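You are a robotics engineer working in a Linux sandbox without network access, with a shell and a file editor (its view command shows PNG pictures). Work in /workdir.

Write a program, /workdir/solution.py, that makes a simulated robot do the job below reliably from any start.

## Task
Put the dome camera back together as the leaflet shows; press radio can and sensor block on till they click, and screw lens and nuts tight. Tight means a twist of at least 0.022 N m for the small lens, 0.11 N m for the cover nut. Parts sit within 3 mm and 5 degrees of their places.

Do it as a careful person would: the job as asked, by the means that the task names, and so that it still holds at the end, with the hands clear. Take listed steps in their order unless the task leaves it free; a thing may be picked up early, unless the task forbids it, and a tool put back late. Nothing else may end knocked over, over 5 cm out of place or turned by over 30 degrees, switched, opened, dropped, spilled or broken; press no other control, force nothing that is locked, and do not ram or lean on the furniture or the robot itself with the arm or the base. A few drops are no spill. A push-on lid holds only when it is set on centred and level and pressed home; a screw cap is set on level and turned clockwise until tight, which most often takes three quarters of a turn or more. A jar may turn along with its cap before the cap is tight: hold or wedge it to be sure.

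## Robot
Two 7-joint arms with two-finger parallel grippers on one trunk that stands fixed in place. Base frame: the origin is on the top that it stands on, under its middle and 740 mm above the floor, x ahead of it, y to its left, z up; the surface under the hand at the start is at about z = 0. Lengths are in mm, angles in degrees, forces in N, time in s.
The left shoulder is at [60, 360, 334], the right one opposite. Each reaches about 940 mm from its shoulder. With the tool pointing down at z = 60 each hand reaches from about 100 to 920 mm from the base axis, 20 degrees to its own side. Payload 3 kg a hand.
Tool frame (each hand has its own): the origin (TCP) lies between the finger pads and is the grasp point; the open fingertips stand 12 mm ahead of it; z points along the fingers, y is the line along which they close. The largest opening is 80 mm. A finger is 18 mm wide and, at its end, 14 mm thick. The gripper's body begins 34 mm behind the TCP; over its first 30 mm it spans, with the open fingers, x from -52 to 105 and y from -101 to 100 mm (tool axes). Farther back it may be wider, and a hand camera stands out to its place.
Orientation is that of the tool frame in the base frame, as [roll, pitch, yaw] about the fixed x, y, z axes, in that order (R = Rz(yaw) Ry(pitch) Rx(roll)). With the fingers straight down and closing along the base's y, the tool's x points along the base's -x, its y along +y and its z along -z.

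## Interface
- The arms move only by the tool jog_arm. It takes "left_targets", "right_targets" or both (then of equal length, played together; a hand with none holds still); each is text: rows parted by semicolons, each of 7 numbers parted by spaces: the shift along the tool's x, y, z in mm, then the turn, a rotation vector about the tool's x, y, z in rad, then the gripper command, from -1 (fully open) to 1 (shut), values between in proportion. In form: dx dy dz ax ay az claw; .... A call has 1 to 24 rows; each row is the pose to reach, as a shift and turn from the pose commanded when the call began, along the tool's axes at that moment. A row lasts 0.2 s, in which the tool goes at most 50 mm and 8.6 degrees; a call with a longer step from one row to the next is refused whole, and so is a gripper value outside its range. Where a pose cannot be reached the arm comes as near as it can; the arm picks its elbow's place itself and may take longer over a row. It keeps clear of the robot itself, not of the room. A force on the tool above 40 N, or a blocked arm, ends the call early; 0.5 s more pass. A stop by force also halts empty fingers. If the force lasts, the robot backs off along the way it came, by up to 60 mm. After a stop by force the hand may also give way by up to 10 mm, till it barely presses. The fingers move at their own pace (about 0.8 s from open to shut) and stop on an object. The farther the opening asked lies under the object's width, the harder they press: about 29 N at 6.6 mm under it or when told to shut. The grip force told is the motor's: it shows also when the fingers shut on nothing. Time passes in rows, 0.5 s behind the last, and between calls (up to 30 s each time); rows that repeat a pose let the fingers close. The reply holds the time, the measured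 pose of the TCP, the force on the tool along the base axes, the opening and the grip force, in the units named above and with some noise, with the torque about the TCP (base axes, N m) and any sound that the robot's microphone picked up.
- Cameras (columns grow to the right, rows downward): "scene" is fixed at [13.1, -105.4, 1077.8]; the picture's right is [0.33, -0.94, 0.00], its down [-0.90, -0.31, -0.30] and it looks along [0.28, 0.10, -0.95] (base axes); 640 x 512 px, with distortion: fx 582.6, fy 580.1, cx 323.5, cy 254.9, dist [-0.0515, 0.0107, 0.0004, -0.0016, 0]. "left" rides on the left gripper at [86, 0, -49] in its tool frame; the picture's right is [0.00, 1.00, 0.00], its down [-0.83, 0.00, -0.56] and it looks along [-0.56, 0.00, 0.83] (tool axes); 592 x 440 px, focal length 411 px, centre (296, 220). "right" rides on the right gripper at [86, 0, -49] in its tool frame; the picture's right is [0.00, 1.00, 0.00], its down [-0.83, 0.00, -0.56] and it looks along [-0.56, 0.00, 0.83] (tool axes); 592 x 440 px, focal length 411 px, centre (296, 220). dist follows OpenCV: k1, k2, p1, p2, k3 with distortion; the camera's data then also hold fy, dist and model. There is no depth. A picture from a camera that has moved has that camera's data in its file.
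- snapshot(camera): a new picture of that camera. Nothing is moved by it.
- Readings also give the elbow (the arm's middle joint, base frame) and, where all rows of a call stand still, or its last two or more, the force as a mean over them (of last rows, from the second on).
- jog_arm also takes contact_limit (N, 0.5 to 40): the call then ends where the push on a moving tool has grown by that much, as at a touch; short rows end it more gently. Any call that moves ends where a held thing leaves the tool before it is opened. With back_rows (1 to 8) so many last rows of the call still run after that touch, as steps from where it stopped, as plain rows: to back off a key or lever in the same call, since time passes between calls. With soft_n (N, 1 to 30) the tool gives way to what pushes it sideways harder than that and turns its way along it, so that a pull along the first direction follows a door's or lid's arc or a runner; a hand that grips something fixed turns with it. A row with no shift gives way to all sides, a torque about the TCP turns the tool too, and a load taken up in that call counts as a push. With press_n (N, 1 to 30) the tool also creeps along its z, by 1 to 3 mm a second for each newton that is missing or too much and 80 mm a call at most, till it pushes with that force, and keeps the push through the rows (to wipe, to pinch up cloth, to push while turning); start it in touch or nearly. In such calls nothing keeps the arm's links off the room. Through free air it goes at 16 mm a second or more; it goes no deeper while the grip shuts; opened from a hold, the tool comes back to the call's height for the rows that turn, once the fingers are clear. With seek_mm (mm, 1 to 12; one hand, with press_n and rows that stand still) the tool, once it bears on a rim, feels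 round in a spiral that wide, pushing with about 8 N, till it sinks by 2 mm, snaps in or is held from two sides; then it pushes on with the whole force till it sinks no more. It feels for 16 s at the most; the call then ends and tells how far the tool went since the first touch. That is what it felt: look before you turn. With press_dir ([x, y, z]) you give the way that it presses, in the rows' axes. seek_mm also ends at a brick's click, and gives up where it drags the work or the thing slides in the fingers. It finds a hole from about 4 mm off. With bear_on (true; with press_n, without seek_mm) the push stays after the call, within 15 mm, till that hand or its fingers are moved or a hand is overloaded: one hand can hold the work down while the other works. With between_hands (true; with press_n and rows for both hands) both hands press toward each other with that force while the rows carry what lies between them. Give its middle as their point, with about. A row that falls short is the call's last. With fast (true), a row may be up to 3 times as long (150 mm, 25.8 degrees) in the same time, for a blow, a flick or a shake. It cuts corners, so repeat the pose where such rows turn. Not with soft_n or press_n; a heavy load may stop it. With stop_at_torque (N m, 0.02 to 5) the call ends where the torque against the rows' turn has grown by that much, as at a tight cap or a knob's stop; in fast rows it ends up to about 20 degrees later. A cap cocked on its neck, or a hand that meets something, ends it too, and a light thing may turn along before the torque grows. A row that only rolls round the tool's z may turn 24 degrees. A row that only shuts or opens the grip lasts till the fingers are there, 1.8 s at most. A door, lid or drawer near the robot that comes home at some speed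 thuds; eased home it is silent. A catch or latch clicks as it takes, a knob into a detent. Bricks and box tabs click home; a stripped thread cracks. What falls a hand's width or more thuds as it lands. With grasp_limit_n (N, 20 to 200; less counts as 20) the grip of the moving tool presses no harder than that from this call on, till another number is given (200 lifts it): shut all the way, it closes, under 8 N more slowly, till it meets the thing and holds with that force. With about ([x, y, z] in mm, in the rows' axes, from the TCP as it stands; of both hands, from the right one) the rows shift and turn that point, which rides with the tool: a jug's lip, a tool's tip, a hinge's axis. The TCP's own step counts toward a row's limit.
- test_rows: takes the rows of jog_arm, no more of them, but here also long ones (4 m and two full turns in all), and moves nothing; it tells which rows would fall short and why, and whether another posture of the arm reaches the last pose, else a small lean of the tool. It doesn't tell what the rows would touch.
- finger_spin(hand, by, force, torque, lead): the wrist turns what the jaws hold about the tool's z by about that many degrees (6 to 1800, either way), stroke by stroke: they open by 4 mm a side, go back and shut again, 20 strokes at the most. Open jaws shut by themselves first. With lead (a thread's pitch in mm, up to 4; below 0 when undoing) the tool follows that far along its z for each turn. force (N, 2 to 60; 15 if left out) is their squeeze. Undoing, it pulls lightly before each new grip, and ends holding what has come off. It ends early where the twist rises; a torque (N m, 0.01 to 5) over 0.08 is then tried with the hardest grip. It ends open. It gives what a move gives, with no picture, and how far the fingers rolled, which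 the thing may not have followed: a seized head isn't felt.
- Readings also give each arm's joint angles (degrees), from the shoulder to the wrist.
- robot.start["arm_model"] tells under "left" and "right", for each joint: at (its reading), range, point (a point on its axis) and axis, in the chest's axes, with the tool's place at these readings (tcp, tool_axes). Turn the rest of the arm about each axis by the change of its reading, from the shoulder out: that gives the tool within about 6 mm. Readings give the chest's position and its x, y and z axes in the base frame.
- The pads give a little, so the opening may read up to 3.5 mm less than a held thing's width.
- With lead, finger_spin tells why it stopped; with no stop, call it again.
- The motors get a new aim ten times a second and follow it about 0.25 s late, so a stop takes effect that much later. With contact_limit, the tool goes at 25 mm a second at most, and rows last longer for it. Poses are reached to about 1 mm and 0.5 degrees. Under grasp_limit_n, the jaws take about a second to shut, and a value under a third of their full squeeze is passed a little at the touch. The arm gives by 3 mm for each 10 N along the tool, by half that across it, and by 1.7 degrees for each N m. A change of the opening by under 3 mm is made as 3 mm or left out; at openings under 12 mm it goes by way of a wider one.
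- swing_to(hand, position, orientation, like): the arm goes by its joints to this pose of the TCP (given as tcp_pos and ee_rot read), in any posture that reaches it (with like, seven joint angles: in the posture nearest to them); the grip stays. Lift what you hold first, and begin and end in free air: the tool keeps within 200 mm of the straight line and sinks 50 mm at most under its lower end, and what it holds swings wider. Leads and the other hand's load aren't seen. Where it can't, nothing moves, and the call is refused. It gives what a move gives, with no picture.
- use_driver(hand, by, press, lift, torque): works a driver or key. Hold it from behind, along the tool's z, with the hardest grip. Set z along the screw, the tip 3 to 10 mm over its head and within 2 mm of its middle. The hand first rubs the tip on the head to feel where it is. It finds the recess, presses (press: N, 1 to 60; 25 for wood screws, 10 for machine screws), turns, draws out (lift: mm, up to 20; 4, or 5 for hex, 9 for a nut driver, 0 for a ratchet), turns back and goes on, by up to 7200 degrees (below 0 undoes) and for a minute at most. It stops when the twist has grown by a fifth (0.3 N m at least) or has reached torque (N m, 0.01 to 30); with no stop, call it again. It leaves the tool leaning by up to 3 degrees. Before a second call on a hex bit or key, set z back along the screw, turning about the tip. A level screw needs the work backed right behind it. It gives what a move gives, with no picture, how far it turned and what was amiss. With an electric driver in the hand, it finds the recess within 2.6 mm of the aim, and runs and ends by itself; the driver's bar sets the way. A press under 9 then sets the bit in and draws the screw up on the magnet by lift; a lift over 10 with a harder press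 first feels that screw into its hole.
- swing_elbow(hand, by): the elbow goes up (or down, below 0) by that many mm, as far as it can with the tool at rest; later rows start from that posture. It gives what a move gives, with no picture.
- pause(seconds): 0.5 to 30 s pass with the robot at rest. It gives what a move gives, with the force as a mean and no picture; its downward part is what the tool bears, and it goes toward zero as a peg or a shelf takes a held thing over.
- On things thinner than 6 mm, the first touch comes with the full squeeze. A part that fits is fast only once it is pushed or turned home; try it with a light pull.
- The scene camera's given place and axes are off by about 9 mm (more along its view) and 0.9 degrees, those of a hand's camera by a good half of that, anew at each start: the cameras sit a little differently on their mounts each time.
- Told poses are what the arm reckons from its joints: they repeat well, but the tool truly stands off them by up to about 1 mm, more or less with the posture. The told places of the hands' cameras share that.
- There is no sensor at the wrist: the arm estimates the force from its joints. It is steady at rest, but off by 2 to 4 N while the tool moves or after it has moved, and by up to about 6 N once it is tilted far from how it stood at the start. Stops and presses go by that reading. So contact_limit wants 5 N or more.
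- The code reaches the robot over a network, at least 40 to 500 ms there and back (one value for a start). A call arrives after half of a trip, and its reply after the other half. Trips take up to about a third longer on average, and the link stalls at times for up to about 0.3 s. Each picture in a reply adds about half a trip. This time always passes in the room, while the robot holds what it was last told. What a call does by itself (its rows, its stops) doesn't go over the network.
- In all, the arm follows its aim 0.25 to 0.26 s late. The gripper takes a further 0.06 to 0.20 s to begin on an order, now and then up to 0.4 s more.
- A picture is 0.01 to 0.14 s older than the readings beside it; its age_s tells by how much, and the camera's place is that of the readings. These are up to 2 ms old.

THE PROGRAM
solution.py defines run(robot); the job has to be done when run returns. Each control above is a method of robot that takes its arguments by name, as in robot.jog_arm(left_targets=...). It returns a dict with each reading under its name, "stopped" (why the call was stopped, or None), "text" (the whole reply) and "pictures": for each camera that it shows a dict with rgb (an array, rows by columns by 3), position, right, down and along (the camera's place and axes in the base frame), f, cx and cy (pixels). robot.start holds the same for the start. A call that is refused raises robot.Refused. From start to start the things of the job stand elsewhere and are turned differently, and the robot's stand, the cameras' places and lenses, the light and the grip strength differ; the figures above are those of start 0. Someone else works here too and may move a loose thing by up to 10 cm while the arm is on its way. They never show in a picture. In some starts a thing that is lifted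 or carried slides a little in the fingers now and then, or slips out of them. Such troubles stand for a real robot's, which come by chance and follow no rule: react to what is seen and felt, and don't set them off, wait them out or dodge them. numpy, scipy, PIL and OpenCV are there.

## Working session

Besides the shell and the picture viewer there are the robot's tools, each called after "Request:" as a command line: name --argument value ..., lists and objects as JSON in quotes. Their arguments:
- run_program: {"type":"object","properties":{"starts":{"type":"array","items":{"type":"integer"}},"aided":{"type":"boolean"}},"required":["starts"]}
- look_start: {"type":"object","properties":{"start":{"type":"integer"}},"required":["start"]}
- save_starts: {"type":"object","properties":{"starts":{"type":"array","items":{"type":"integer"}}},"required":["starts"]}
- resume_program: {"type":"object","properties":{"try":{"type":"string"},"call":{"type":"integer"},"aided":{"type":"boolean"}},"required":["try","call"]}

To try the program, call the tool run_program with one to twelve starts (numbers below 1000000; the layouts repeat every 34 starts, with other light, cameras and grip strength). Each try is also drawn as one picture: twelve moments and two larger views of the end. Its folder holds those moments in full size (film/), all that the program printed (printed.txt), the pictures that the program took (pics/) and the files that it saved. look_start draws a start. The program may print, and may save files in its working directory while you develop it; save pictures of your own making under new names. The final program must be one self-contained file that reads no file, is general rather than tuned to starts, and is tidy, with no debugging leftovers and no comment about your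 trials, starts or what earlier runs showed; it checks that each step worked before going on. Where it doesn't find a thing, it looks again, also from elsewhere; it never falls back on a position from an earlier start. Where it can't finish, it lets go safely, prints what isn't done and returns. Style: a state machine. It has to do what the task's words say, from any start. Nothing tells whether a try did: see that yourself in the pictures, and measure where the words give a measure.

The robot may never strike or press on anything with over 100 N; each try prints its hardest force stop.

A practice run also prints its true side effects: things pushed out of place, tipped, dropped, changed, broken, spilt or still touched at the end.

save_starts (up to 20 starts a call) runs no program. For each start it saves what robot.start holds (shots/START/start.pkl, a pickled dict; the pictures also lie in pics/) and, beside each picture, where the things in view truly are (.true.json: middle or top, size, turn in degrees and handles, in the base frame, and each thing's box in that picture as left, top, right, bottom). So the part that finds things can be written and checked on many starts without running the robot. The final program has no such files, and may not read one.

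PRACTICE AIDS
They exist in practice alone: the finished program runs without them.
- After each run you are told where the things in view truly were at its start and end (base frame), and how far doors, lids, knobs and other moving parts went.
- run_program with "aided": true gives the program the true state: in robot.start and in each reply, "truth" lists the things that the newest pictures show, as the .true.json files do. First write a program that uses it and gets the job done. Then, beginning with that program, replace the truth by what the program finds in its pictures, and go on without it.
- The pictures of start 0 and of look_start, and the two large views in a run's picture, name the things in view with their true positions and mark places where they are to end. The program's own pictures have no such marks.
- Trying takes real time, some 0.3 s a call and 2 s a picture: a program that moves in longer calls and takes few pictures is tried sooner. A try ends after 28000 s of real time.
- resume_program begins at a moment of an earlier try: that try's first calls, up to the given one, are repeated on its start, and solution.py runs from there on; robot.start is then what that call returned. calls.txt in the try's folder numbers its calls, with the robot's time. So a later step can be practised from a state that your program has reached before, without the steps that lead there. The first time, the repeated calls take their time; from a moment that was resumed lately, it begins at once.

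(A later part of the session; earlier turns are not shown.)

```bash
cd /workdir; cat src/f_room.py
```

```text
# ---------------------------------------------------------------- the room

# Fixed to the robot's stand: the camera post with its bracket, and the feet of the arms.
STAND = [Round(52, 0, 46), box(190, 62, 40, 104, at=(-15, 0)),
         *[box(188, 186, 0, 20, at=(-6, y)) for y in (-360, 360)],
         *[box(150, 150, 0, 70, at=(-20, y)) for y in (-360, 360)],
         *[Round(r, 0, z, at=(60, y)) for r, z in ((76, 40), (68, 100), (60, 300)) for y in (-360, 360)]]
# The robot keeps its hands out of these.
KEEP_OUT = [Round(103.5, 0, 400, at=(60, y)) for y in (-360, 360)]
# Fixed to the kit board, about the dome base: the board itself and its holders.
MAT = [box(330, 810, -MAT_TOP, 0, at=(55, 0))]
HOLDERS = [box(24, 26, 0, 5, at=(-60, 135)), Round(8, 0, 11, at=(-50, -137)), Round(8, 0, 4, at=(10, -137)),
           *[Round(3, 0, 5, at=(-60, y)) for y in (200, 245, 290)], *[Round(5, 0, 9, at=(30 + x, 255 + y)) for x, y in STUDS]]


class Room:
    """What the arms have to keep clear of: furniture, the parts fitted so far and the loose ones."""

    def __init__(self):
        self.board = None
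        self.fitted, self.loose, self.taken_spots = [], [], []

    def move_assembly(self, before, after):
        """Slides and turns the whole assembly as one of its parts has gone from before to after."""
        change = flat(*after.p[:2], 0, after.yaw) * flat(*before.p[:2], 0, before.yaw).inv()
        for thing in self.fitted:
            thing.pose = change * thing.pose

    def rest(self, kind, R, xy, lift=0.0):
        """The pose with these axes that has its middle over xy and lies on the mat or the table, or lift above."""
        pose = kind.resting(R, xy, 0.0)
        skin = pose(kind.skin)
        over_mat = MAT[0].distance_across(self.board.inv()(skin)[:, :2]) < -0.5
        return pose.shifted((max(0.0, (MAT_TOP * over_mat - skin[:, 2]).max()) + lift) * Z)

    def ceiling(self):
        """The height that clears all parts."""
        return max([68.0] + [thing.pose.p[2] + thing.kind.height for thing in self.fitted]) if self.board else 290.0

    def furniture_distances(self, points):
        """Distances to the robot's camera post, and to the leaflet and a wide berth along the walls."""
        z = points[..., 2]
        post = np.hypot(points[..., 0] + 0.2 * np.maximum(z - 100, 0), points[..., 1]) - 24
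        others = np.full(z.shape, 1000.0)
        if self.board:
            x, y, _ = np.moveaxis(self.board.inv()(points), -1, 0)
            leaflet = np.maximum.reduce([(229 - x) * 0.878 + z * 0.479, np.abs(y) - 213, z - 268])
            others = np.minimum.reduce([leaflet, y + 590, 720 - y, 400 - x])
        return np.array([np.minimum(post, distance_to(STAND[:2], points)), others])

    def ground_distance(self, points):
        return np.minimum(points[..., 2], distance_to(MAT + HOLDERS, self.board.inv()(points)))

    def distances(self, points):
        """How far each point is from the table and all that stands on it; beyond 45 mm, only roughly."""
        cloud = points.reshape(-1, 3)
        bodies = [(STAND[2:], Pose())] + [thing.body for thing in self.fitted + self.loose
                                          if norm(cloud - thing.middle).min() < thing.kind.radius + thing.kind.height / 2 + 45]
        return np.min([*self.furniture_distances(points), self.ground_distance(points),
                       *(distance_to(shape, pose.inv()(points)) for shape, pose in bodies)], 0)

    def clearance(self, balls):
        return (self.distances(balls[:, :3]) - balls[:, 3]).min()

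    def imagined(self, gone, fitted=()):
        """The room as it would be without some loose parts, and with more fitted ones."""
        room = copy(self)
        room.fitted, room.loose = [*self.fitted, *fitted], [thing for thing in self.loose if thing not in gone]
        return room

    def free_spots(self, radius):
        """Spots on the mat with room for a part and the fingers, those in easy reach of both hands first."""
        spots = self.board(grid(np.arange(-100, 220, 12), np.arange(-400, 400, 12), [1]))
        local = self.board.inv()(spots)
        room = np.minimum(distance_to(HOLDERS, local), 15 - MAT[0].distance_across(local[:, :2]))
        for thing in self.fitted + self.loose:
            room = np.minimum(room, norm(spots[:, :2] - thing.middle[:2]) - thing.kind.radius)
        for spot in self.taken_spots:
            room = np.minimum(room, norm(spots[:, :2] - spot[:2]) - 20)
        cost = norm(spots[:, :2] - (self.board.p[0] + 140, 0)) + 6 * np.maximum(0, radius + 40 - room)
        chosen = []
        for index in np.argsort(cost):
            if room[index] > radius + 20 and all(norm(spots[index] - spot) > 35 for spot in chosen):
                chosen.append(spots[index])
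            if len(chosen) == 6:
                break
        return chosen

    def open_ground(self, points):
        """Which points lie on the table, off the stand, the leaflet and the assembly."""
        x, y, _ = self.board.inv()(points).T
        return ((points[:, 0] > -30) & (x < 420) & (np.abs(y + 15) < 615) & ((x < 235) | (np.abs(y) > 215))
                & (norm((points - self.fitted[0].pose.p)[:, :2]) > 80) & (distance_to(STAND, points * (1, 1, 0) + Z) > 3))


# ---------------------------------------------------------------- recognising parts

LEVEL_ENOUGH = 4.0
CONVINCING, PLAIN = 0.55, 0.45


def colour_cast(views):
    """The camera's tint, judged by the green mat."""
    chroma = np.vstack([view.chroma[::4, ::4].reshape(-1, 2) for view in views])
    greenish = chroma[(chroma[:, 0] < -0.15) & (chroma[:, 1] < 0.1)]
    return np.median(greenish, 0) - HUES["mat"][0] if len(greenish) else np.zeros(2)


def hue_peaks(kind, view):
    """Pixels where a patch of the kind's colour and size lies on bare ground, best first."""
    centre = view.on_level(view.centre, MAT_TOP + kind.height / 2)
    size = max(3, round(0.8 * kind.radius * view.f / norm(centre - view.camera.p))) | 1
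    own = view.colours[kind.hue] if kind.hue != "grey" else np.maximum.reduce(
        [view.colours[name] for name in ("grey", "dark", "violet")])
    own = own[::2, ::2]
    inner, outer = (cv2.blur(own, (side, side), borderType=cv2.BORDER_CONSTANT) for side in (size, 2 * size + 1))
    response = cv2.GaussianBlur(np.sqrt(np.maximum(inner, 0)) * (1 - (4 * outer - inner) / 3), (0, 0), size / 6)
    rows, columns = np.nonzero((response >= cv2.dilate(response, np.ones((size, size)))) & (response > 0.3))
    order = np.argsort(-response[rows, columns])
    return 2.0 * np.c_[columns, rows][order]


def sought(shape, view, pose, mm, others=()):
    """(likeness, pose) of the best match within so many mm."""
    return view.search(shape, pose, round(mm * view.f / norm(pose.p - view.camera.p)) + 1, others)


def rated(kind, views, pose, others=()):
    likeness = np.mean([view.likeness(kind.looks, pose, 1, others).max() for view in views])
    return Thing(kind, pose, float(likeness) / kind.typical)


def spun_to_keys(kind, view, pose, others=()):
    """The pose turned about its axis till the marks on a round body match."""
    step = 75 / kind.radius
    poses = [pose * flat(0, 0, 0, yaw) for yaw in np.arange(0, kind.symmetry, step)]
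    return max(poses, key=lambda turned: view.likeness(kind.keys, turned, 1, [(kind.shape, turned), *others]).max())


def sighting(kind, view, pose, others):
    """The Fit of a large part of the assembly, which may have been pushed and turned a little."""
    ends = STUD_ENDS if kind is COVER else []
    shape, keys = kind.shape + ends, kind.keys + ends
    step = 3 * norm(pose.p - view.camera.p) / view.f
    span = np.arange(-9, 9 + step, step)
    shifts = grid(span, span, [0])

    def turned(start, most):
        angle = math.degrees(step / kind.radius)
        return [start * flat(0, 0, 0, yaw * angle) for yaw in range(-int(most / angle), int(most / angle) + 1)]

    def fitted(start):
        return Fit(shape, [view], start, (1, 1, 0, 0, 0, 1 if kind.symmetry else 0), (6, 4, 3, 2), others)

    starts = turned(pose, 8 if kind.symmetry and not keys else 0)
    evidence = np.array([view.evidence(shape, start, shifts, others) for start in starts]) - norm(shifts)
    best, shift = np.unravel_index(evidence.argmax(), evidence.shape)
    fit = fitted(starts[best].shifted(shifts[shift]))
    if keys:
        fit = fitted(max(turned(fit.pose, 16), key=lambda start: view.evidence(
            keys, start, np.zeros((1, 3)), [(shape, start), *others])[0] - 0.2 * start.angle_to(pose)))
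    return max(fitted(pose), fit, key=lambda option: option.support)


def guesses(kind, view, spot, room, reach, others, fallen=False, tilted=False):
    """Poses on the view's ray to the spot that match best: upright, or else also fallen over, or also tilted."""
    def tried(R, near, mm, lift=0.0):
        pose = room.rest(kind, R, near, lift)
        for _ in range(2):
            pose = room.rest(kind, R, view.on_level(view.project(near), pose(kind.middle)[2]), lift)
        return *sought(kind.looks, view, pose, mm, others), lift

    def best(options, count=1):
        return sorted(options, key=lambda option: -option[0])[:count]

    found = best((tried(R, spot, reach, lift) for R in kind.attitudes("upright") for lift in {0.0, kind.perch}),
                 4 if kind.symmetry == 360 else 1 + bool(kind.perch))
    if fallen:
        found += best((tried(R, spot, reach) for R in kind.attitudes("lying")), 4)
        found += best(tried(R, spot, reach) for R in kind.attitudes("inverted"))
    axes = [turn(Z, yaw) @ X for yaw in range(0, 360, 45)] + [Z, -Z]
    for option in [option for option in found if option[1].tilt < 135 and tilted]:
        for angle in (24, 14, 10, 6):
            _, pose, lift = option
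            option, = best([option] + [tried(turn(axis, angle) @ pose.R, pose(kind.middle), 4, lift) for axis in axes])
        found.append(option)
    return [pose for _, pose, _ in found]


def crossing(views, points):
    """The point nearest to the rays from each view through its point."""
    weights = [np.eye(3) - 0.999 * np.outer(ray, ray) for ray in (unit(p - v.camera.p) for v, p in zip(views, points))]
    return np.linalg.solve(sum(weights), sum(w @ p for w, p in zip(weights, points)))


def slid(kind, views, pose, others):
    """The Thing fitted to the views by sliding and turning it on its level."""
    return rated(kind, views, Fit(kind.shape, views, pose, (2, 2, 0.05, 0, 0, 6), (5, 3, 2), others).pose, others)


def levelled(kind, R):
    """The nearest axes in which the part rests on a face or, if it is round, on its side."""
    up = R[2]
    rest = up * (1, 1, 0) if not kind.symmetry and abs(up[2]) < 0.7 else up * (np.abs(up) == np.abs(up).max())
    return R @ Rotation.align_vectors([up], [unit(rest)])[0].as_matrix()


def refined(kind, views, pose, room, others):
    """Things near the pose as the views show them together: one fitted freely, and one set level if it nearly is."""
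    seen = [sought(kind.looks, view, pose, 7, others)[1].p for view in views]
    free = Fit(kind.shape, views, Pose(crossing(views, seen), pose.R), (2, 2, 2, 6, 6, 6), (5, 4, 3, 2, 2), others).pose
    things, R = [rated(kind, views, free, others)], levelled(kind, free.R)
    if free.angle_to(Pose(R=R)) < (15 if free.tilt < 45 else 22):
        level = min((room.rest(kind, R, free(kind.middle), lift) for lift in {0.0, kind.perch}),
                    key=lambda resting: abs(resting.p[2] - free.p[2]))
        things.append(slid(kind, views, level, others))
    return things


def credit(thing, room):
    """A Thing's score, lessened the less likely its attitude is where it lies."""
    tilt, over_edge = thing.pose.tilt, abs(MAT[0].distance_across(room.board.inv()(thing.middle)[:2])) < thing.kind.radius + 3
    if abs(wrap(tilt, 90)) < 0.01:
        return thing.score * (1.0, 0.95, 0.75)[round(tilt / 90)]
    return thing.score * (0.65 if tilt > (120 if over_edge else 60) else 0.92 if over_edge and tilt > LEVEL_ENOUGH else 0.81)


def apartness(thing, view, others):
    """1 if bare ground shows round the Thing, as it does round a loose part, and down to 0 where little does."""
    hull = cv2.convexHull(np.float32(view.project(thing.pose(thing.kind.skin))))[:, 0]
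    rim = np.vstack([np.linspace(a, b, 1 + int(norm(b - a) / 2), endpoint=False) for a, b in zip(hull, np.roll(hull, -1, 0))])
    rim += (2 + 3.5 * view.f / norm(thing.middle - view.camera.p)) * unit(rim - view.project(thing.middle))
    ground = view.sample(rim, view.colours["ground"])[:, 0]
    return float(np.interp(np.where(view.shows(view.on_level(rim, MAT_TOP), others), ground, 0.65).mean(), (0.35, 0.65), (0, 1)))


def identify(kind, views, spot, room, reach, others=()):
    """The likeliest Thing of this kind near the spot, however it lies."""
    things = [thing for pose in guesses(kind, views[0], spot, room, reach, others, fallen=True, tilted=True)
              for thing in refined(kind, views, pose, room, others)]
    thing = max(things, key=lambda thing: credit(thing, room))
    if kind.keys:
        thing, = sorted(refined(kind, views, spun_to_keys(kind, views[0], thing.pose, others), room, others),
                        key=lambda thing: credit(thing, room))[-1:]
    return thing


def found_over(place, step, view, others):
    """The Thing that the view shows at the step's place, or else stuck on its way down to there."""
    def merit(thing):
        return thing.score - 0.15 * norm((thing.pose.p - place.p)[:2]) - 0.005 * (thing.pose.p - place.p)[2]

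    seated = slid(step.kind, [view], place, others)
    lifts = [] if merit(seated) > 0.5 and norm(seated.pose.p - place.p) < 1.3 else np.arange(2, step.entry + 2, 2.0)
    return max([seated] + [slid(step.kind, [view], place.shifted(lift * Z), others) for lift in lifts], key=merit)


def spot_things(view, kinds, room):
    """All that may be a loose part of these kinds in the view."""
    found, others = [], [thing.body for thing in room.fitted]
    for kind in kinds:
        spots = view.on_level(hue_peaks(kind, view), MAT_TOP + kind.height / 2)
        spots = spots[room.open_ground(spots) & view.shows(spots, others, border=8)]
        for spot in spots[:8 if kind.hue == "grey" else 4]:
            poses = guesses(kind, view, spot, room, 2 + kind.radius / 2, others, fallen=kind.tumbles and kind.radius < 21)
            thing = max((slid(kind, [view], pose, others) for pose in poses), key=lambda thing: credit(thing, room))
            found.append(Thing(kind, thing.pose, credit(thing, room) * apartness(thing, view, others)))
    return found


def sifted(things, wanted):
    """The surest things that do not overlap, large and coloured ones first; beyond those wanted, only very sure ones."""
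    def rank(thing):
        return thing.score + 0.3 * (thing.kind.hue != "grey") + min(thing.score, CONVINCING) * min(thing.kind.radius / 25, 1)

    kept = []
    for thing in sorted(things, key=rank, reverse=True):
        apart = all(norm((thing.middle - other.middle)[:2]) > 0.7 * (thing.kind.radius + other.kind.radius) for other in kept)
        surplus = sum(other.kind is thing.kind for other in kept) >= wanted.count(thing.kind)
        if apart and thing.kind in wanted and thing.score > (0.75 if surplus else 0.39 if thing.kind.hue == "grey" else 0.3):
            kept.append(thing)
    return kept
```

```bash
cd /workdir; cat src/i_job.py | head -330
```

```text
# ---------------------------------------------------------------- calibrating the hands' cameras

# Views of the dome base as (yaw, pitch, distance, offset of the aim).
CALIBRATION_VIEWS = ((-45, 34, 230, (0, 0)), (-45, 0, 215, (20, 20)), (45, 10, 215, (-20, 20)),
                     (-135, 10, 215, (20, -20)), (135, 15, 215, (-20, -20)), (-90, 50, 225, (0, 0)))


def find_base(view):
    """(likeness, pose) of the dome base's rim, which stands near the middle of the mat."""
    mat = np.argwhere(cv2.blur(view.colours["mat"], (15, 15)) > 0.9)[:, ::-1]
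    middle = np.median(view.on_level(mat, MAT_TOP), 0) if len(mat) else np.zeros(3)
    spots = view.on_level(hue_peaks(BASE, view)[:12], MAT_TOP)
    found = [sought(BASE_RIM, view, Pose(spot), 45) for spot in (middle, *spots)]
    return max(found, key=lambda pair: pair[0] - max(0.0, norm(pair[1].p - middle) - 120) / 500)


def calibrated(views, base):
    """(mount, pose of the base, support) that make all views of the dome base agree."""
    seen = []
    for view in views:
        depths = [base.shifted(depth * view.camera.R[:, 2]) for depth in range(-18, 19, 2)]
        _, pose = max((sought(BASE_RIM, view, pose, 48) for pose in depths), key=lambda pair: pair[0])
        if not seen:
            base = spun_to_keys(BASE, view, pose)
        seen.append(Fit(BASE.shape, [view], Pose(pose.p, base.R), (5, 5, 8, 0, 0, 2), (4, 3, 2, 2)).pose.p)
    rows = np.vstack([*(np.c_[-view.tool.R, np.eye(3)] for view in views), vec(0, 0, 0, 0, 0, 3)])
    shift, place = np.linalg.lstsq(rows, np.r_[np.ravel(seen), 3 * MAT_TOP], rcond=None)[0].reshape(2, 3)
    mount, base = GIVEN_MOUNT.shifted(shift), Pose(place, base.R)

    def placed(x, view):
        return base.nudged(np.r_[x[6:9], 0, 0, x[9]]), view.tool * mount.nudged(x[:6])

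    x, support, _ = fit_edges(BASE.shape, views, placed, (5, 5, 5, 0.01, 0.01, 0.01, 5, 5, 0.3, 0.02), (5, 4, 3, 2, 2))
    return mount.nudged(x[:6]), placed(x, views[0])[0], support


# ---------------------------------------------------------------- the job

# Where the hands look for parts, about the dome base: at first, and when one is missing.
SURVEY_SPOTS = ((110, 330), (-160, 290), (-170, 90), (110, 110), (110, -110), (-170, -90), (-160, -290), (110, -330))
SEARCH_SPOTS = (*SURVEY_SPOTS, *product((-30, -250, 170), (-430, -210, 0, 210, 430)))
TOUCH, CLICK_FORCES = 6.0, (22.0, 30.0)
SEATED = 2.0
WIGGLES = (1.3, 2.3)
STROKE, STROKE_PLAY = 230.0, 5.5
MOST_SETBACKS = 10


class Attempt:
    """How far the work on one part has come.

    placed: it has been let go on the assembly. fast: it has clicked or is tight. sighted: the assembly has been
    seen anew for it. turned: the degrees that it has been screwed on by. unsearched: where it has yet to be sought.
    """

    def __init__(self):
        self.setbacks = self.stagings = self.turned = 0
        self.placed = self.fast = self.sighted = False
        self.unsearched = list(SEARCH_SPOTS)


class Job:
    """A state machine: each state is a method that returns the next one, or raises a Setback."""

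    def __init__(self, robot):
        self.body, self.room = Body(robot), Room()
        self.pilot = Pilot(self.body, self.room)
        self.steps, self.attempt = list(STEPS), Attempt()
        self.uncalibrated = list(self.body.hands)
        self.thing = self.plan = self.views = None
        self.doubted, self.failed = [], []

    def run(self):
        state = self.wake
        while state and self.attempt.setbacks < MOST_SETBACKS + 6:
            state = self.advance(state)
        for step in self.steps:
            print(f"Not done: {step.kind.name}")

    def advance(self, state):
        try:
            return state()
        except (Setback, ValueError, cv2.error) as setback:
            print(f"Setback: {setback}")
            self.attempt.setbacks += 1
            return self.recover

    @property
    def step(self):
        return self.steps[0]

    @property
    def hand(self):
        return self.plan.hand

    @property
    def host(self):
        return next(thing for thing in self.room.fitted if thing.kind is self.step.host)

    @property
    def landmark(self):
        """The topmost of the large parts of the assembly."""
        return [thing for thing in self.room.fitted if thing.kind in (BASE, MAINBOARD, COVER)][-1]

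    @property
    def goal(self):
        return self.host.pose * self.step.place

    def around(self, *without):
        return [thing.body for thing in self.room.fitted if thing not in without]

    def carried(self, view):
        return [(hand.held.kind.shape, view.tool * hand.held.pose) for hand in self.body.hands if hand.held]

    def look_at(self, target, distance, hands=None, **directions):
        """(hand, view) of the target from above, or None where no hand can take one."""
        found = self.pilot.viewpoint(hands or self.body.hands, target, distance, **directions)
        if not found:
            return None
        try:
            self.pilot.travel(*found)
        except Refusal:
            return None
        return found[0], found[0].look()

    def look_again(self, hand, target, distance):
        """A view of the target from another side than the hand is on, or None."""
        yaw = Pose(R=hand.pose.R @ pointing_down()).yaw
        look = self.look_at(target, distance, [hand], pitches=(0, 10, -12, 22),
                            yaws=[yaw + change for change in (60, -60, 90, -90, 35, -35, 130, -130)])
        return look and look[1]

    # Getting to know the scene

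    def wake(self):
        for hand in self.body.hands:
            self.pilot.swing(hand, ASIDE)
        return self.locate

    def locate(self):
        view = self.body.overview()
        view.cast = colour_cast([view])
        likeness, pose = find_base(view)
        if likeness < 0.2:
            raise Setback("the dome base is not in sight")
        self.room.board, self.room.fitted = pose, [Thing(BASE, pose)]
        self.uncalibrated = list(self.body.hands)
        return self.calibrate

    def calibrate(self):
        hand, base = self.uncalibrated[0], self.room.fitted[0]
        hand.mount, hand.offset = GIVEN_MOUNT, np.zeros(3)
        mirror = np.sign(hand.arm.shoulder[1])
        looks = [self.look_at(base.pose.p + (*aim, 17), distance, [hand], yaws=[mirror * yaw + change for change in (0, 20, -20)],
                              pitches=[pitch, pitch - 12]) for yaw, pitch, distance, aim in CALIBRATION_VIEWS]
        views = [view for _, view in filter(None, looks)]
        if len(views) < 4:
            raise Setback(f"the {hand.name} camera cannot view the dome base")
        hand.cast = colour_cast(views)
        for view in views:
            view.cast = hand.cast
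        mount, pose, support = calibrated(views, base.pose)
        first = len(self.uncalibrated) == len(HANDS)
        if support < 0.5 or not (first or norm(base.pose.p - pose.p) < 6):
            raise Setback(f"the {hand.name} camera's views of the dome base disagree")
        if first:
            base.pose = flat(*pose.p[:2], MAT_TOP, pose.yaw)
            self.room.board = Pose(base.pose.p)
        hand.mount, hand.offset = mount, base.pose.p - pose.p
        self.uncalibrated.remove(hand)
        return self.calibrate if self.uncalibrated else self.survey

    def note(self, view):
        """Adds the parts in the view to the known loose ones."""
        wanted = [step.kind for step in self.steps]
        things = spot_things(view, dict.fromkeys(wanted), self.room)
        for thing in things:
            thing.score -= 0.25 * sum(kind is thing.kind and norm(spot - thing.middle[:2]) < 12 for kind, spot in self.doubted)
        self.room.loose = sifted(self.room.loose + things, wanted)

    def scan(self, spot, **directions):
        look = self.look_at(self.room.board((*spot, 0)), 330, **directions)
        if look:
            self.note(look[1])

    def survey(self):
        for spot in SURVEY_SPOTS:
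            self.scan(spot)
        return self.choose

    def candidates(self):
        return sorted((thing for thing in self.room.loose if thing.kind is self.step.kind), key=lambda thing: -thing.score)

    def search(self):
        """Looks for the missing part where it was last seen for sure, and goes on from spot to spot."""
        spots = self.attempt.unsearched
        if self.thing and self.thing.score >= CONVINCING:
            last = self.room.board.inv()(self.thing.middle)[:2]
            spots[:] = [last, *sorted(spots, key=lambda spot: norm(spot - last))]
        while spots:
            self.scan(spots.pop(0), yaws=[yaw + 45 * self.attempt.setbacks for yaw in range(0, 360, 30)])
            if self.candidates():
                return self.choose
        self.attempt.unsearched, self.doubted = list(SEARCH_SPOTS), []
        raise Setback(f"the {self.step.kind.name} is not in sight")

    def sight(self, view, thing, guess=None, hiding=()):
        """Corrects the place of the whole assembly by where the view shows this part of it; tells whether it does."""
        fit = sighting(thing.kind, view, guess or thing.pose, [*self.around(thing), *self.carried(view), *hiding])
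        seen = fit.count > 100 and fit.support > (0.45 if thing.kind in (MAINBOARD, LINER) else 0.33)
        if seen:
            self.room.move_assembly(thing.pose, fit.pose)
        return seen

    def relocate(self):
        """Looks for the assembly from higher up, since it is not seen where it stood."""
        landmark, before = self.landmark, self.landmark.pose
        look = self.look_at(landmark.middle, 340, [self.hand], yaws=[yaw + 45 * self.attempt.setbacks for yaw in range(0, 360, 30)])
        if not look:
            raise Setback("the hand cannot look at the assembly")
        view = look[1]
        _, guess = max((sought(landmark.kind.shape, view, before * flat(0, 0, 0, yaw), 120, self.carried(view))
                        for yaw in range(-45, 46, 3)), key=lambda pair: pair[0])
        if not (self.sight(view, landmark) or self.sight(view, landmark, guess)):
            raise Setback("the assembly is not in sight")
        self.attempt.sighted = norm(landmark.pose.p - before.p) < 10 and landmark.pose.angle_to(before) < 10
        if self.hand.held:
            return self.carry if self.attempt.sighted else self.stage
        return self.inspect

    # Taking a part

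    def grasps(self):
        return Grasps(self.pilot, self.room.imagined([self.thing]), self.goal if self.wanted else None, self.failed)

    def fetching_cost(self, thing, gone=None, fitted=()):
        """What it would cost to take the Thing with another one gone, or with more parts fitted."""
        plan = Grasps(self.pilot, self.room.imagined([thing, gone], fitted), None, []).fetch(thing, self.body.hands)
        return plan.cost if plan else np.inf

    def hemmed_in(self):
        """A part for a later step that will be hard to take once the next one is fitted, or None."""
        fitted = Thing(self.step.kind, self.goal)
        near = [thing for thing in self.room.loose if thing.kind is not fitted.kind and thing.score > 0.7
                and norm(thing.middle - fitted.middle) < 2 * fitted.kind.radius and self.attempt.setbacks < 3]
        return next((thing for thing in near if self.fetching_cost(thing, fitted=[fitted]) > self.fetching_cost(thing) + 120), None)

    def choose(self):
        if not self.steps:
            return self.finish
        if not self.candidates():
            return self.search
        self.thing = self.hemmed_in() or self.candidates()[0]
        return self.inspect

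    @property
    def wanted(self):
        """Whether the part in hand is the one to fit now, rather than one to get out of the way."""
        return self.thing.kind is self.step.kind

    def doubt(self):
        """Forgets the part looked for, and trusts less what is seen there."""
        self.room.loose = [other for other in self.room.loose if other is not self.thing]
        self.doubted.append((self.thing.kind, self.thing.middle[:2]))

    def recognised(self, thing, bar=CONVINCING):
        """Puts the Thing in the place of the one looked for; tells whether it is convincing and of that kind."""
        score = thing.score * apartness(thing, self.views[0], self.around()) * self.room.open_ground(thing.middle[None])[0]
        real = score >= bar * (1 if thing.kind.hue == "grey" else 0.7)
        if real and thing.kind is self.thing.kind:
            self.room.loose = [other for other in self.room.loose if other is not self.thing] + [thing]
            self.thing = thing
            return True
        self.doubt()
        self.room.loose += [thing] if real else []
        return False

    def rivals(self, thing):
        """The kinds still to come that may be taken for this doubtful Thing."""
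        kinds = dict.fromkeys(step.kind for step in self.steps if thing.score < 0.9 and step.kind is not thing.kind)
        return [kind for kind in kinds if kind.hue == thing.kind.hue and 0.75 < kind.radius / thing.kind.radius < 1.33]

    def planned(self, hands):
        """Plans how to take the part; tells whether there is a way."""
        plan = self.grasps().plan(self.thing, hands, 180 + 400 * self.attempt.stagings)
        self.plan = plan or self.plan
        return bool(plan)

    def inspect(self):
        kind, spot = self.thing.kind, self.thing.middle
        look = self.look_at(spot, 165 + 1.1 * kind.radius, pitches=(22, 34, 10, 48, 0, -12)) or self.look_at(spot, 280)
        if not look:
            self.doubt()
            raise Setback(f"no hand can look at the {kind.name}")
        hand, view = look
        self.views = [view]
        thing = identify(kind, self.views, spot, self.room, 14, self.around())
        if thing.score > 0.6 * CONVINCING and (thing.pose.tilt > 0.1 or thing.score < 0.8):
            self.views += filter(None, [self.look_again(hand, thing.middle, 165 + 1.1 * kind.radius)])
            thing = identify(kind, self.views, thing.middle, self.room, 6, self.around())
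        outward = unit((spot - self.room.board.p) * X)
        thing = thing.topped(2 * Z + (self.thing.pose.R[:, 2] if self.attempt.stagings else outward))
        rivals = [identify(rival, self.views, thing.middle, self.room, 6, self.around()) for rival in self.rivals(thing)]
        if not self.recognised(max([thing, *rivals], key=lambda option: credit(option, self.room) + 0.1 * (option is thing))):
            return self.search
        if not self.planned(self.body.hands):
            return self.unblock
        return self.preview if kind is COVER and self.plan.direct else self.approach

    def unblock(self):
        """Turns to a neighbour that keeps the hand from the part, if there is one."""
        thing = self.thing
        near = [other for other in self.room.loose if other is not thing and norm(other.middle - thing.middle) < 140]
        for other in sorted(near, key=lambda other: norm(other.middle - thing.middle)):
            if self.attempt.setbacks < MOST_SETBACKS - 2 and self.fetching_cost(thing, gone=other) < np.inf:
                self.attempt.setbacks += 1
                self.thing = other
                return self.inspect
        self.doubt()
        raise Setback(f"no grasp fits the {thing.kind.name}")

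    def preview(self):
        """Sights the assembly with the hand still empty, before a part that will hide it."""
        self.pilot.travel(self.hand, self.plan.put.q)
        self.attempt.sighted = self.sight(self.hand.look(), self.host) or self.attempt.sighted
        return self.approach if self.attempt.sighted else self.relocate

    def approach(self):
```

```bash
cd /workdir; cat src/i_job.py | tail -n +331
```

```text
        """Looks once more from right above the grasp."""
        self.failed.append(self.plan.pick.pose)
        self.pilot.travel(self.hand, self.plan.pick.q)
        self.failed.pop()
        self.views = [self.views[0], self.hand.look()]
        things = refined(self.thing.kind, self.views, self.thing.pose, self.room, self.around())
        thing = max(things, key=lambda thing: credit(thing, self.room))
        if thing.pose.tilt < 0.1:
            thing = slid(thing.kind, self.views[-1:], thing.pose, self.around())
        if not self.recognised(rated(thing.kind, self.views[-1:], thing.pose, self.around()), 0.8 * CONVINCING):
            return self.search
        return self.pick if self.planned([self.hand]) or self.planned(self.body.hands) else self.unblock

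    def pick(self):
        hand, plan, station, kind = self.hand, self.plan, self.plan.pick, self.thing.kind
        self.failed.append(station.pose)
        if np.abs(hand.q - station.q).max() > 10:
            self.pilot.travel(hand, station.q)
        hand.opening = min(FULL_GAP, plan.width + PICK_PLAY)
        hand.go(station.hover)
        hand.go(station.pose.shifted(26 * station.up), stride=15)
        for height, stride in ((6, 5), (0, 2)):
            touched = hand.move(station.pose.shifted(height * station.up), stride, contact_limit=TOUCH)
            if touched and norm(hand.pose.p - station.pose.p) > (2.5 if plan.direct else 4.5):
                self.note(self.views[0])
                raise Setback(f"the fingers met something beside the {kind.name}")
        hand.settle()
        held = hand.pose.inv() * self.thing.pose
        if kind.soft:
            closed = hand.pinch(kind.section[0] if plan.width < kind.section[0] + 6 else plan.width)
        else:
            hand.grip(0, grasp_limit_n=200)
            closed = plan.width - 5 < hand.gap < plan.width + 2 if plan.direct else EMPTY_GAP < hand.gap < plan.width + 6
        if not closed:
            raise Setback(f"the fingers did not close on the {kind.name}")
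        self.failed.pop()
        squared = (station.pose.inv() * flat(*self.thing.pose.p, self.thing.pose.yaw)).R if plan.direct else held.R
        hand.held = Thing(kind, Pose(held.p * (1, not plan.direct, 1), squared))
        self.room.loose = [other for other in self.room.loose if other is not self.thing]
        if self.attempt.placed and self.step.thread:
            return self.screw
        self.attempt.placed = False
        hand.go(hand.pose.shifted(10 * station.up), stride=4)
        self.pilot.rise(hand, station.up)
        return self.carry

    def check_hold(self):
        if self.hand.gap < EMPTY_GAP:
            raise Setback(f"the {self.thing.kind.name} has left the fingers")

    def carry(self):
        self.check_hold()
        self.pilot.travel(self.hand, self.plan.put.q)
        self.check_hold()
        return self.align if self.plan.direct else self.set_down

    def stage(self):
        """Changes the plan to setting the held part down, on a free spot or else where it lay."""
        plan = self.plan
        plan.put = self.grasps().setting_down(self.hand, self.hand.held, plan.width, plan.setting) or plan.pick
        plan.direct = False
        return self.carry

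    def unhand(self):
        hand = self.hand
        if hand.held:
            self.thing, hand.held = Thing(hand.held.kind, hand.pose * hand.held.pose), None

    def withdraw(self, hand, play, up=Z):
        hand.grip(max(hand.gap, min(hand.gap, self.plan.width) + play))
        hand.go(hand.pose.shifted(12 * up), stride=5)
        self.pilot.rise(hand, up)
        hand.grip(FULL_GAP)

    def bare(self, view, spot, radius):
        """Whether nothing but mat shows round the spot."""
        span = np.arange(-radius - 8, radius + 8, 2.0)
        points = spot + grid(span, span, [0])
        shown = view.shows(points, self.carried(view) + self.around()).reshape(len(span), -1)
        points = points[(cv2.erode(np.uint8(shown), np.ones((9, 9))).ravel() > 0) & (norm(points - spot) < radius)]
        return not len(points) or np.sum(view.sample(view.project(points), view.colours["mat"]) < 0.5) < 15

    def set_down(self):
        hand, station = self.hand, self.plan.put
        spot = (station.pose * hand.held.pose)(hand.held.kind.middle) * (1, 1, 0) + MAT_TOP * Z
        if station is not self.plan.pick and not self.bare(hand.look(), spot, hand.held.kind.radius + 14):
            self.room.taken_spots.append(spot)
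            return self.stage
        hand.go(station.pose.shifted(14 * station.up), stride=20)
        hand.move(station.pose.shifted(-3 * Z), stride=3, contact_limit=5)
        self.unhand()
        self.room.loose.append(self.thing)
        self.attempt.stagings += self.wanted
        self.attempt.setbacks += self.attempt.stagings > 3 or not self.wanted
        self.withdraw(hand, PICK_PLAY + 4, station.up)
        return self.finish if self.attempt.setbacks >= MOST_SETBACKS else self.inspect if self.wanted else self.choose

    # Fitting a part

    def sight_held(self, view, hand):
        """Corrects the held part's pose, which may have slid along the fingers; tells whether it shows there."""
        held = hand.held
        fit = max((Fit(held.kind.shape, [view], view.tool * held.pose.shifted(slide * Z), (0.04, 0.2, 1, 0, 0.05, 0.5),
                       (5, 4, 3, 2), axes=view.tool.R) for slide in np.arange(-3, 9, 1.5)), key=lambda fit: fit.support)
        seen = fit.support > (0.3 if held.kind.soft else 0.38)
        if seen:
            held.pose = view.tool.inv() * fit.pose
        return seen

    def seat(self):
        """The tool pose that has the held part in its place, turned as near as may be to how it is held now."""
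        held, goal = self.hand.held, self.goal
        spin = (goal.inv() * self.hand.pose * held.pose).yaw
        spin -= wrap(spin, held.kind.symmetry) if held.kind.symmetry else 0
        return goal * flat(0, 0, 0, spin) * held.pose.inv()

    def height(self):
        """How far the held part is above its place."""
        return self.hand.pose.p[2] - self.seat().p[2]

    def align(self):
        hand = self.hand
        hand.go(self.seat().shifted((self.step.entry + 10) * Z), stride=20)
        view = hand.look()
        if not (self.sight_held(view, hand) or hand.held.kind.soft and hand.pinching):
            raise Setback(f"the {self.step.kind.name} does not sit in the fingers as it should")
        if not self.sight(view, self.host) and not self.attempt.sighted:
            return self.relocate
        hand.go(self.seat().shifted((self.step.entry + 6.5) * Z), stride=5)
        for lift in (5, 3.5, 2):
            miss = self.seat().shifted((self.step.entry + lift) * Z).p - hand.pose.p
            hand.go(hand.pose.shifted(miss * (0.5, 0.5, 1)))
        return self.insert

    def sink(self):
        """Lowers the held part till it bears on something; tells whether it has come down to its landing."""
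        hand, step = self.hand, self.step
        depth = self.height() - step.landing + (4.0 if step.thread else 0.5 if step.kind.soft else 1.5)
        hand.move(hand.pose.shifted(-max(depth, 0.0) * Z), stride=1.8, contact_limit=TOUCH)
        self.check_hold()
        return self.height() < step.landing + SEATED

    def insert(self):
        """Sinks the part into its place; where it catches, eases it in by wider and wider circles."""
        hand, step, self.body.heard = self.hand, self.step, ""
        landed = self.sink()
        for radius in WIGGLES:
            if not landed:
                hand.wiggle(radius, math.degrees(0.5 * radius / step.kind.radius))
                landed = self.sink()
            if not landed and self.sight_held(hand.look(), hand):
                landed = self.height() < step.landing + SEATED
        if not landed and self.attempt.setbacks >= 2:
            hand.jog([Pose()] * 2, press_n=8, seek_mm=3)
            landed = self.sink()
        if not landed and self.height() > min(step.entry - 4, 9):
            raise Setback(f"the {step.kind.name} does not go into its place")
        if step.thread and self.height() < step.landing - 3:
            raise Setback(f"the {step.kind.name} has missed its thread")
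        self.room.move_assembly(self.seat(), Pose(hand.pose.p, self.seat().R))
        return self.click if step.clicks else self.screw if step.thread else self.release

    def click(self):
        for force in CLICK_FORCES:
            self.hand.jog([Pose()] * 10, press_n=force)
            if "snap" in self.body.heard:
                break
        self.hand.jog([Pose()] * 5, press_n=3)
        self.attempt.fast = "snap" in self.body.heard or self.height() < 0.6
        if not self.attempt.fast:
            raise Setback(f"the {self.step.kind.name} did not click home")
        return self.release

    def screw(self):
        """Runs the part down its thread with a light grip, to just short of its seat."""
        hand, thread, attempt = self.hand, self.step.thread, self.attempt
        self.unhand()
        attempt.placed = True
        hand.grip(self.plan.width + STROKE_PLAY)
        hand.roll(hand.roll_left())
        while attempt.turned < 360 * thread.turns - 50:
            forth = min(STROKE, 360 * thread.turns - 30 - attempt.turned)
            stopped = hand.stroke(min(STROKE / 2 - hand.roll_left(), STROKE + 20), forth, self.plan.width + STROKE_PLAY,
                                  thread.pitch * forth / 360, grasp_limit_n=20)
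            attempt.turned += forth
            if stopped or hand.gap < self.plan.width - 4:
                raise Setback(f"the {self.step.kind.name} does not run down its thread")
        return self.tighten

    def tighten(self):
        """Turns till the twist has risen twice running, with the jaws closing along the rim to keep off the middle."""
        hand, thread, risen = self.hand, self.step.thread, 0
        outward = self.goal.p - self.host.pose.p
        for _ in range(7):
            if not risen:
                hand.grip(self.plan.width + STROKE_PLAY, grasp_limit_n=200)
                roll = hand.roll_left() - 45
                hand.roll(roll + wrap(signed_angle(Z, outward * (1, 1, 0), hand.pose.R[:, 1]) + 45 - roll, 180))
            stopped = self.body.call("finger_spin", hand=hand.name, by=90, force=thread.squeeze, torque=thread.twist,
                                     lead=thread.pitch)
            risen = risen + 1 if "twist" in (stopped or "") else 0
            if risen == 2:
                self.attempt.fast = True
                return self.release
        raise Setback(f"the {self.step.kind.name} does not get tight")

    def release(self):
        self.unhand()
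        self.attempt.placed = True
        self.withdraw(self.hand, RELEASE_PLAY)
        return self.tamp if self.step.kind.soft else self.verify

    def tamp(self):
        """Pushes a soft ring home with the fingertips, since its light grip lets it slide or cock."""
        hand, kind, above = self.hand, self.step.kind, self.hand.pose
        home = Pose(self.goal.p + (kind.height + FINGERTIP) * Z, above.R)
        hand.grip(kind.section[0] - 6)
        hand.move(home.shifted(-1.2 * Z), stride=1.8, contact_limit=TOUCH)
        if hand.pose.p[2] > home.p[2] + 1:
            hand.jog([Pose()] * 10, press_n=12)
        hand.go(above, stride=5)
        hand.grip(FULL_GAP)
        return self.verify

    def seen_at_place(self, view):
        """The place of the part that has been let go, and the Thing that the view shows there."""
        self.sight(view, self.landmark, hiding=[self.thing.body])
        place = self.goal * flat(0, 0, 0, (self.goal.inv() * self.thing.pose).yaw)
        if self.step.thread:
            place.p[:2] = self.thing.pose.p[:2]
        return place, found_over(place, self.step, view, self.around())

    def verify(self):
        """Looks whether the part sits in its place; one that is only near it is taken again."""
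        step, attempt = self.step, self.attempt
        place, thing = self.seen_at_place(self.hand.look())
        if thing.score < PLAIN and not attempt.fast:
            view = self.look_again(self.hand, place.p, 180)
            place, thing = self.seen_at_place(view) if view else (place, thing)
        offset, seen = place.inv() * thing.pose, thing.score >= PLAIN
        home = offset.p[2] < 2.5 and norm(offset.p[:2]) < 2.2
        if attempt.fast if (step.clicks or step.thread) and (home or not seen) else seen and home:
            self.room.fitted.append(thing if seen else Thing(step.kind, place))
            self.steps.pop(0)
            self.attempt, self.thing, self.doubted, self.failed = Attempt(), None, [], []
            return self.choose
        attempt.fast, attempt.placed = False, seen
        self.thing = Thing(step.kind, thing.pose.shifted(max(0.0, step.landing - offset.p[2]) * Z * bool(step.thread)))
        if not seen:
            self.room.loose.append(self.thing)
            raise Setback(f"the {step.kind.name} is not at its place")
        put = self.plan.put
        pose = Pose(self.thing.pose.p + (step.kind.tips + FINGERTIP) * Z, put.pose.R)
        self.plan.pick = Station(0, pose, pose.shifted((put.hover.p[2] - pose.p[2]) * Z), put.q)
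        attempt.setbacks += 1
        return self.pick if attempt.setbacks < MOST_SETBACKS else self.finish

    # Trouble and the end

    def holding(self, hand):
        """Whether the fingers still have their part; a soft one may be felt or seen."""
        return hand.gap > EMPTY_GAP and (not hand.held.kind.soft or hand.pinching or self.sight_held(hand.look(), hand))

    def recover(self):
        """Gets the hands into free air and decides where to go on."""
        attempt, lost = self.attempt, False
        for hand in self.body.hands:
            if hand.held and not self.holding(hand):
                attempt.placed = self.plan.direct and norm((hand.pose.p - self.goal.p)[:2]) < 25
                fallen = self.seat() * hand.held.pose if attempt.placed else self.room.rest(hand.held.kind, np.eye(3), hand.pose.p)
                self.thing, hand.held, lost = Thing(hand.held.kind, fallen, CONVINCING), None, True
                self.room.loose += [] if attempt.placed else [self.thing]
            if hand.held or hand.gap > FULL_GAP - 1:
                self.pilot.rise(hand)
            else:
                self.withdraw(hand, RELEASE_PLAY)
        if self.plan and self.hand.held:
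            if attempt.setbacks > MOST_SETBACKS + 1:
                return self.abandon
            return self.carry if attempt.setbacks % 2 and attempt.setbacks < MOST_SETBACKS else self.stage
        if attempt.setbacks >= MOST_SETBACKS:
            return self.finish
        if self.uncalibrated:
            return self.wake
        return self.verify if attempt.placed else self.inspect if lost else self.choose

    def abandon(self):
        """Lowers a part that cannot be taken anywhere till it bears on what is below, and lets go of it."""
        self.hand.move(self.hand.pose.shifted(-self.hand.pose.p[2] * Z), stride=4, contact_limit=TOUCH)
        self.unhand()
        self.withdraw(self.hand, PICK_PLAY)
        return self.finish

    def finish(self):
        self.attempt.setbacks = max(self.attempt.setbacks, MOST_SETBACKS)
        for hand in self.body.hands:
            self.pilot.swing(hand, PARKED)
        return None


def run(robot):
    Job(robot).run()
```

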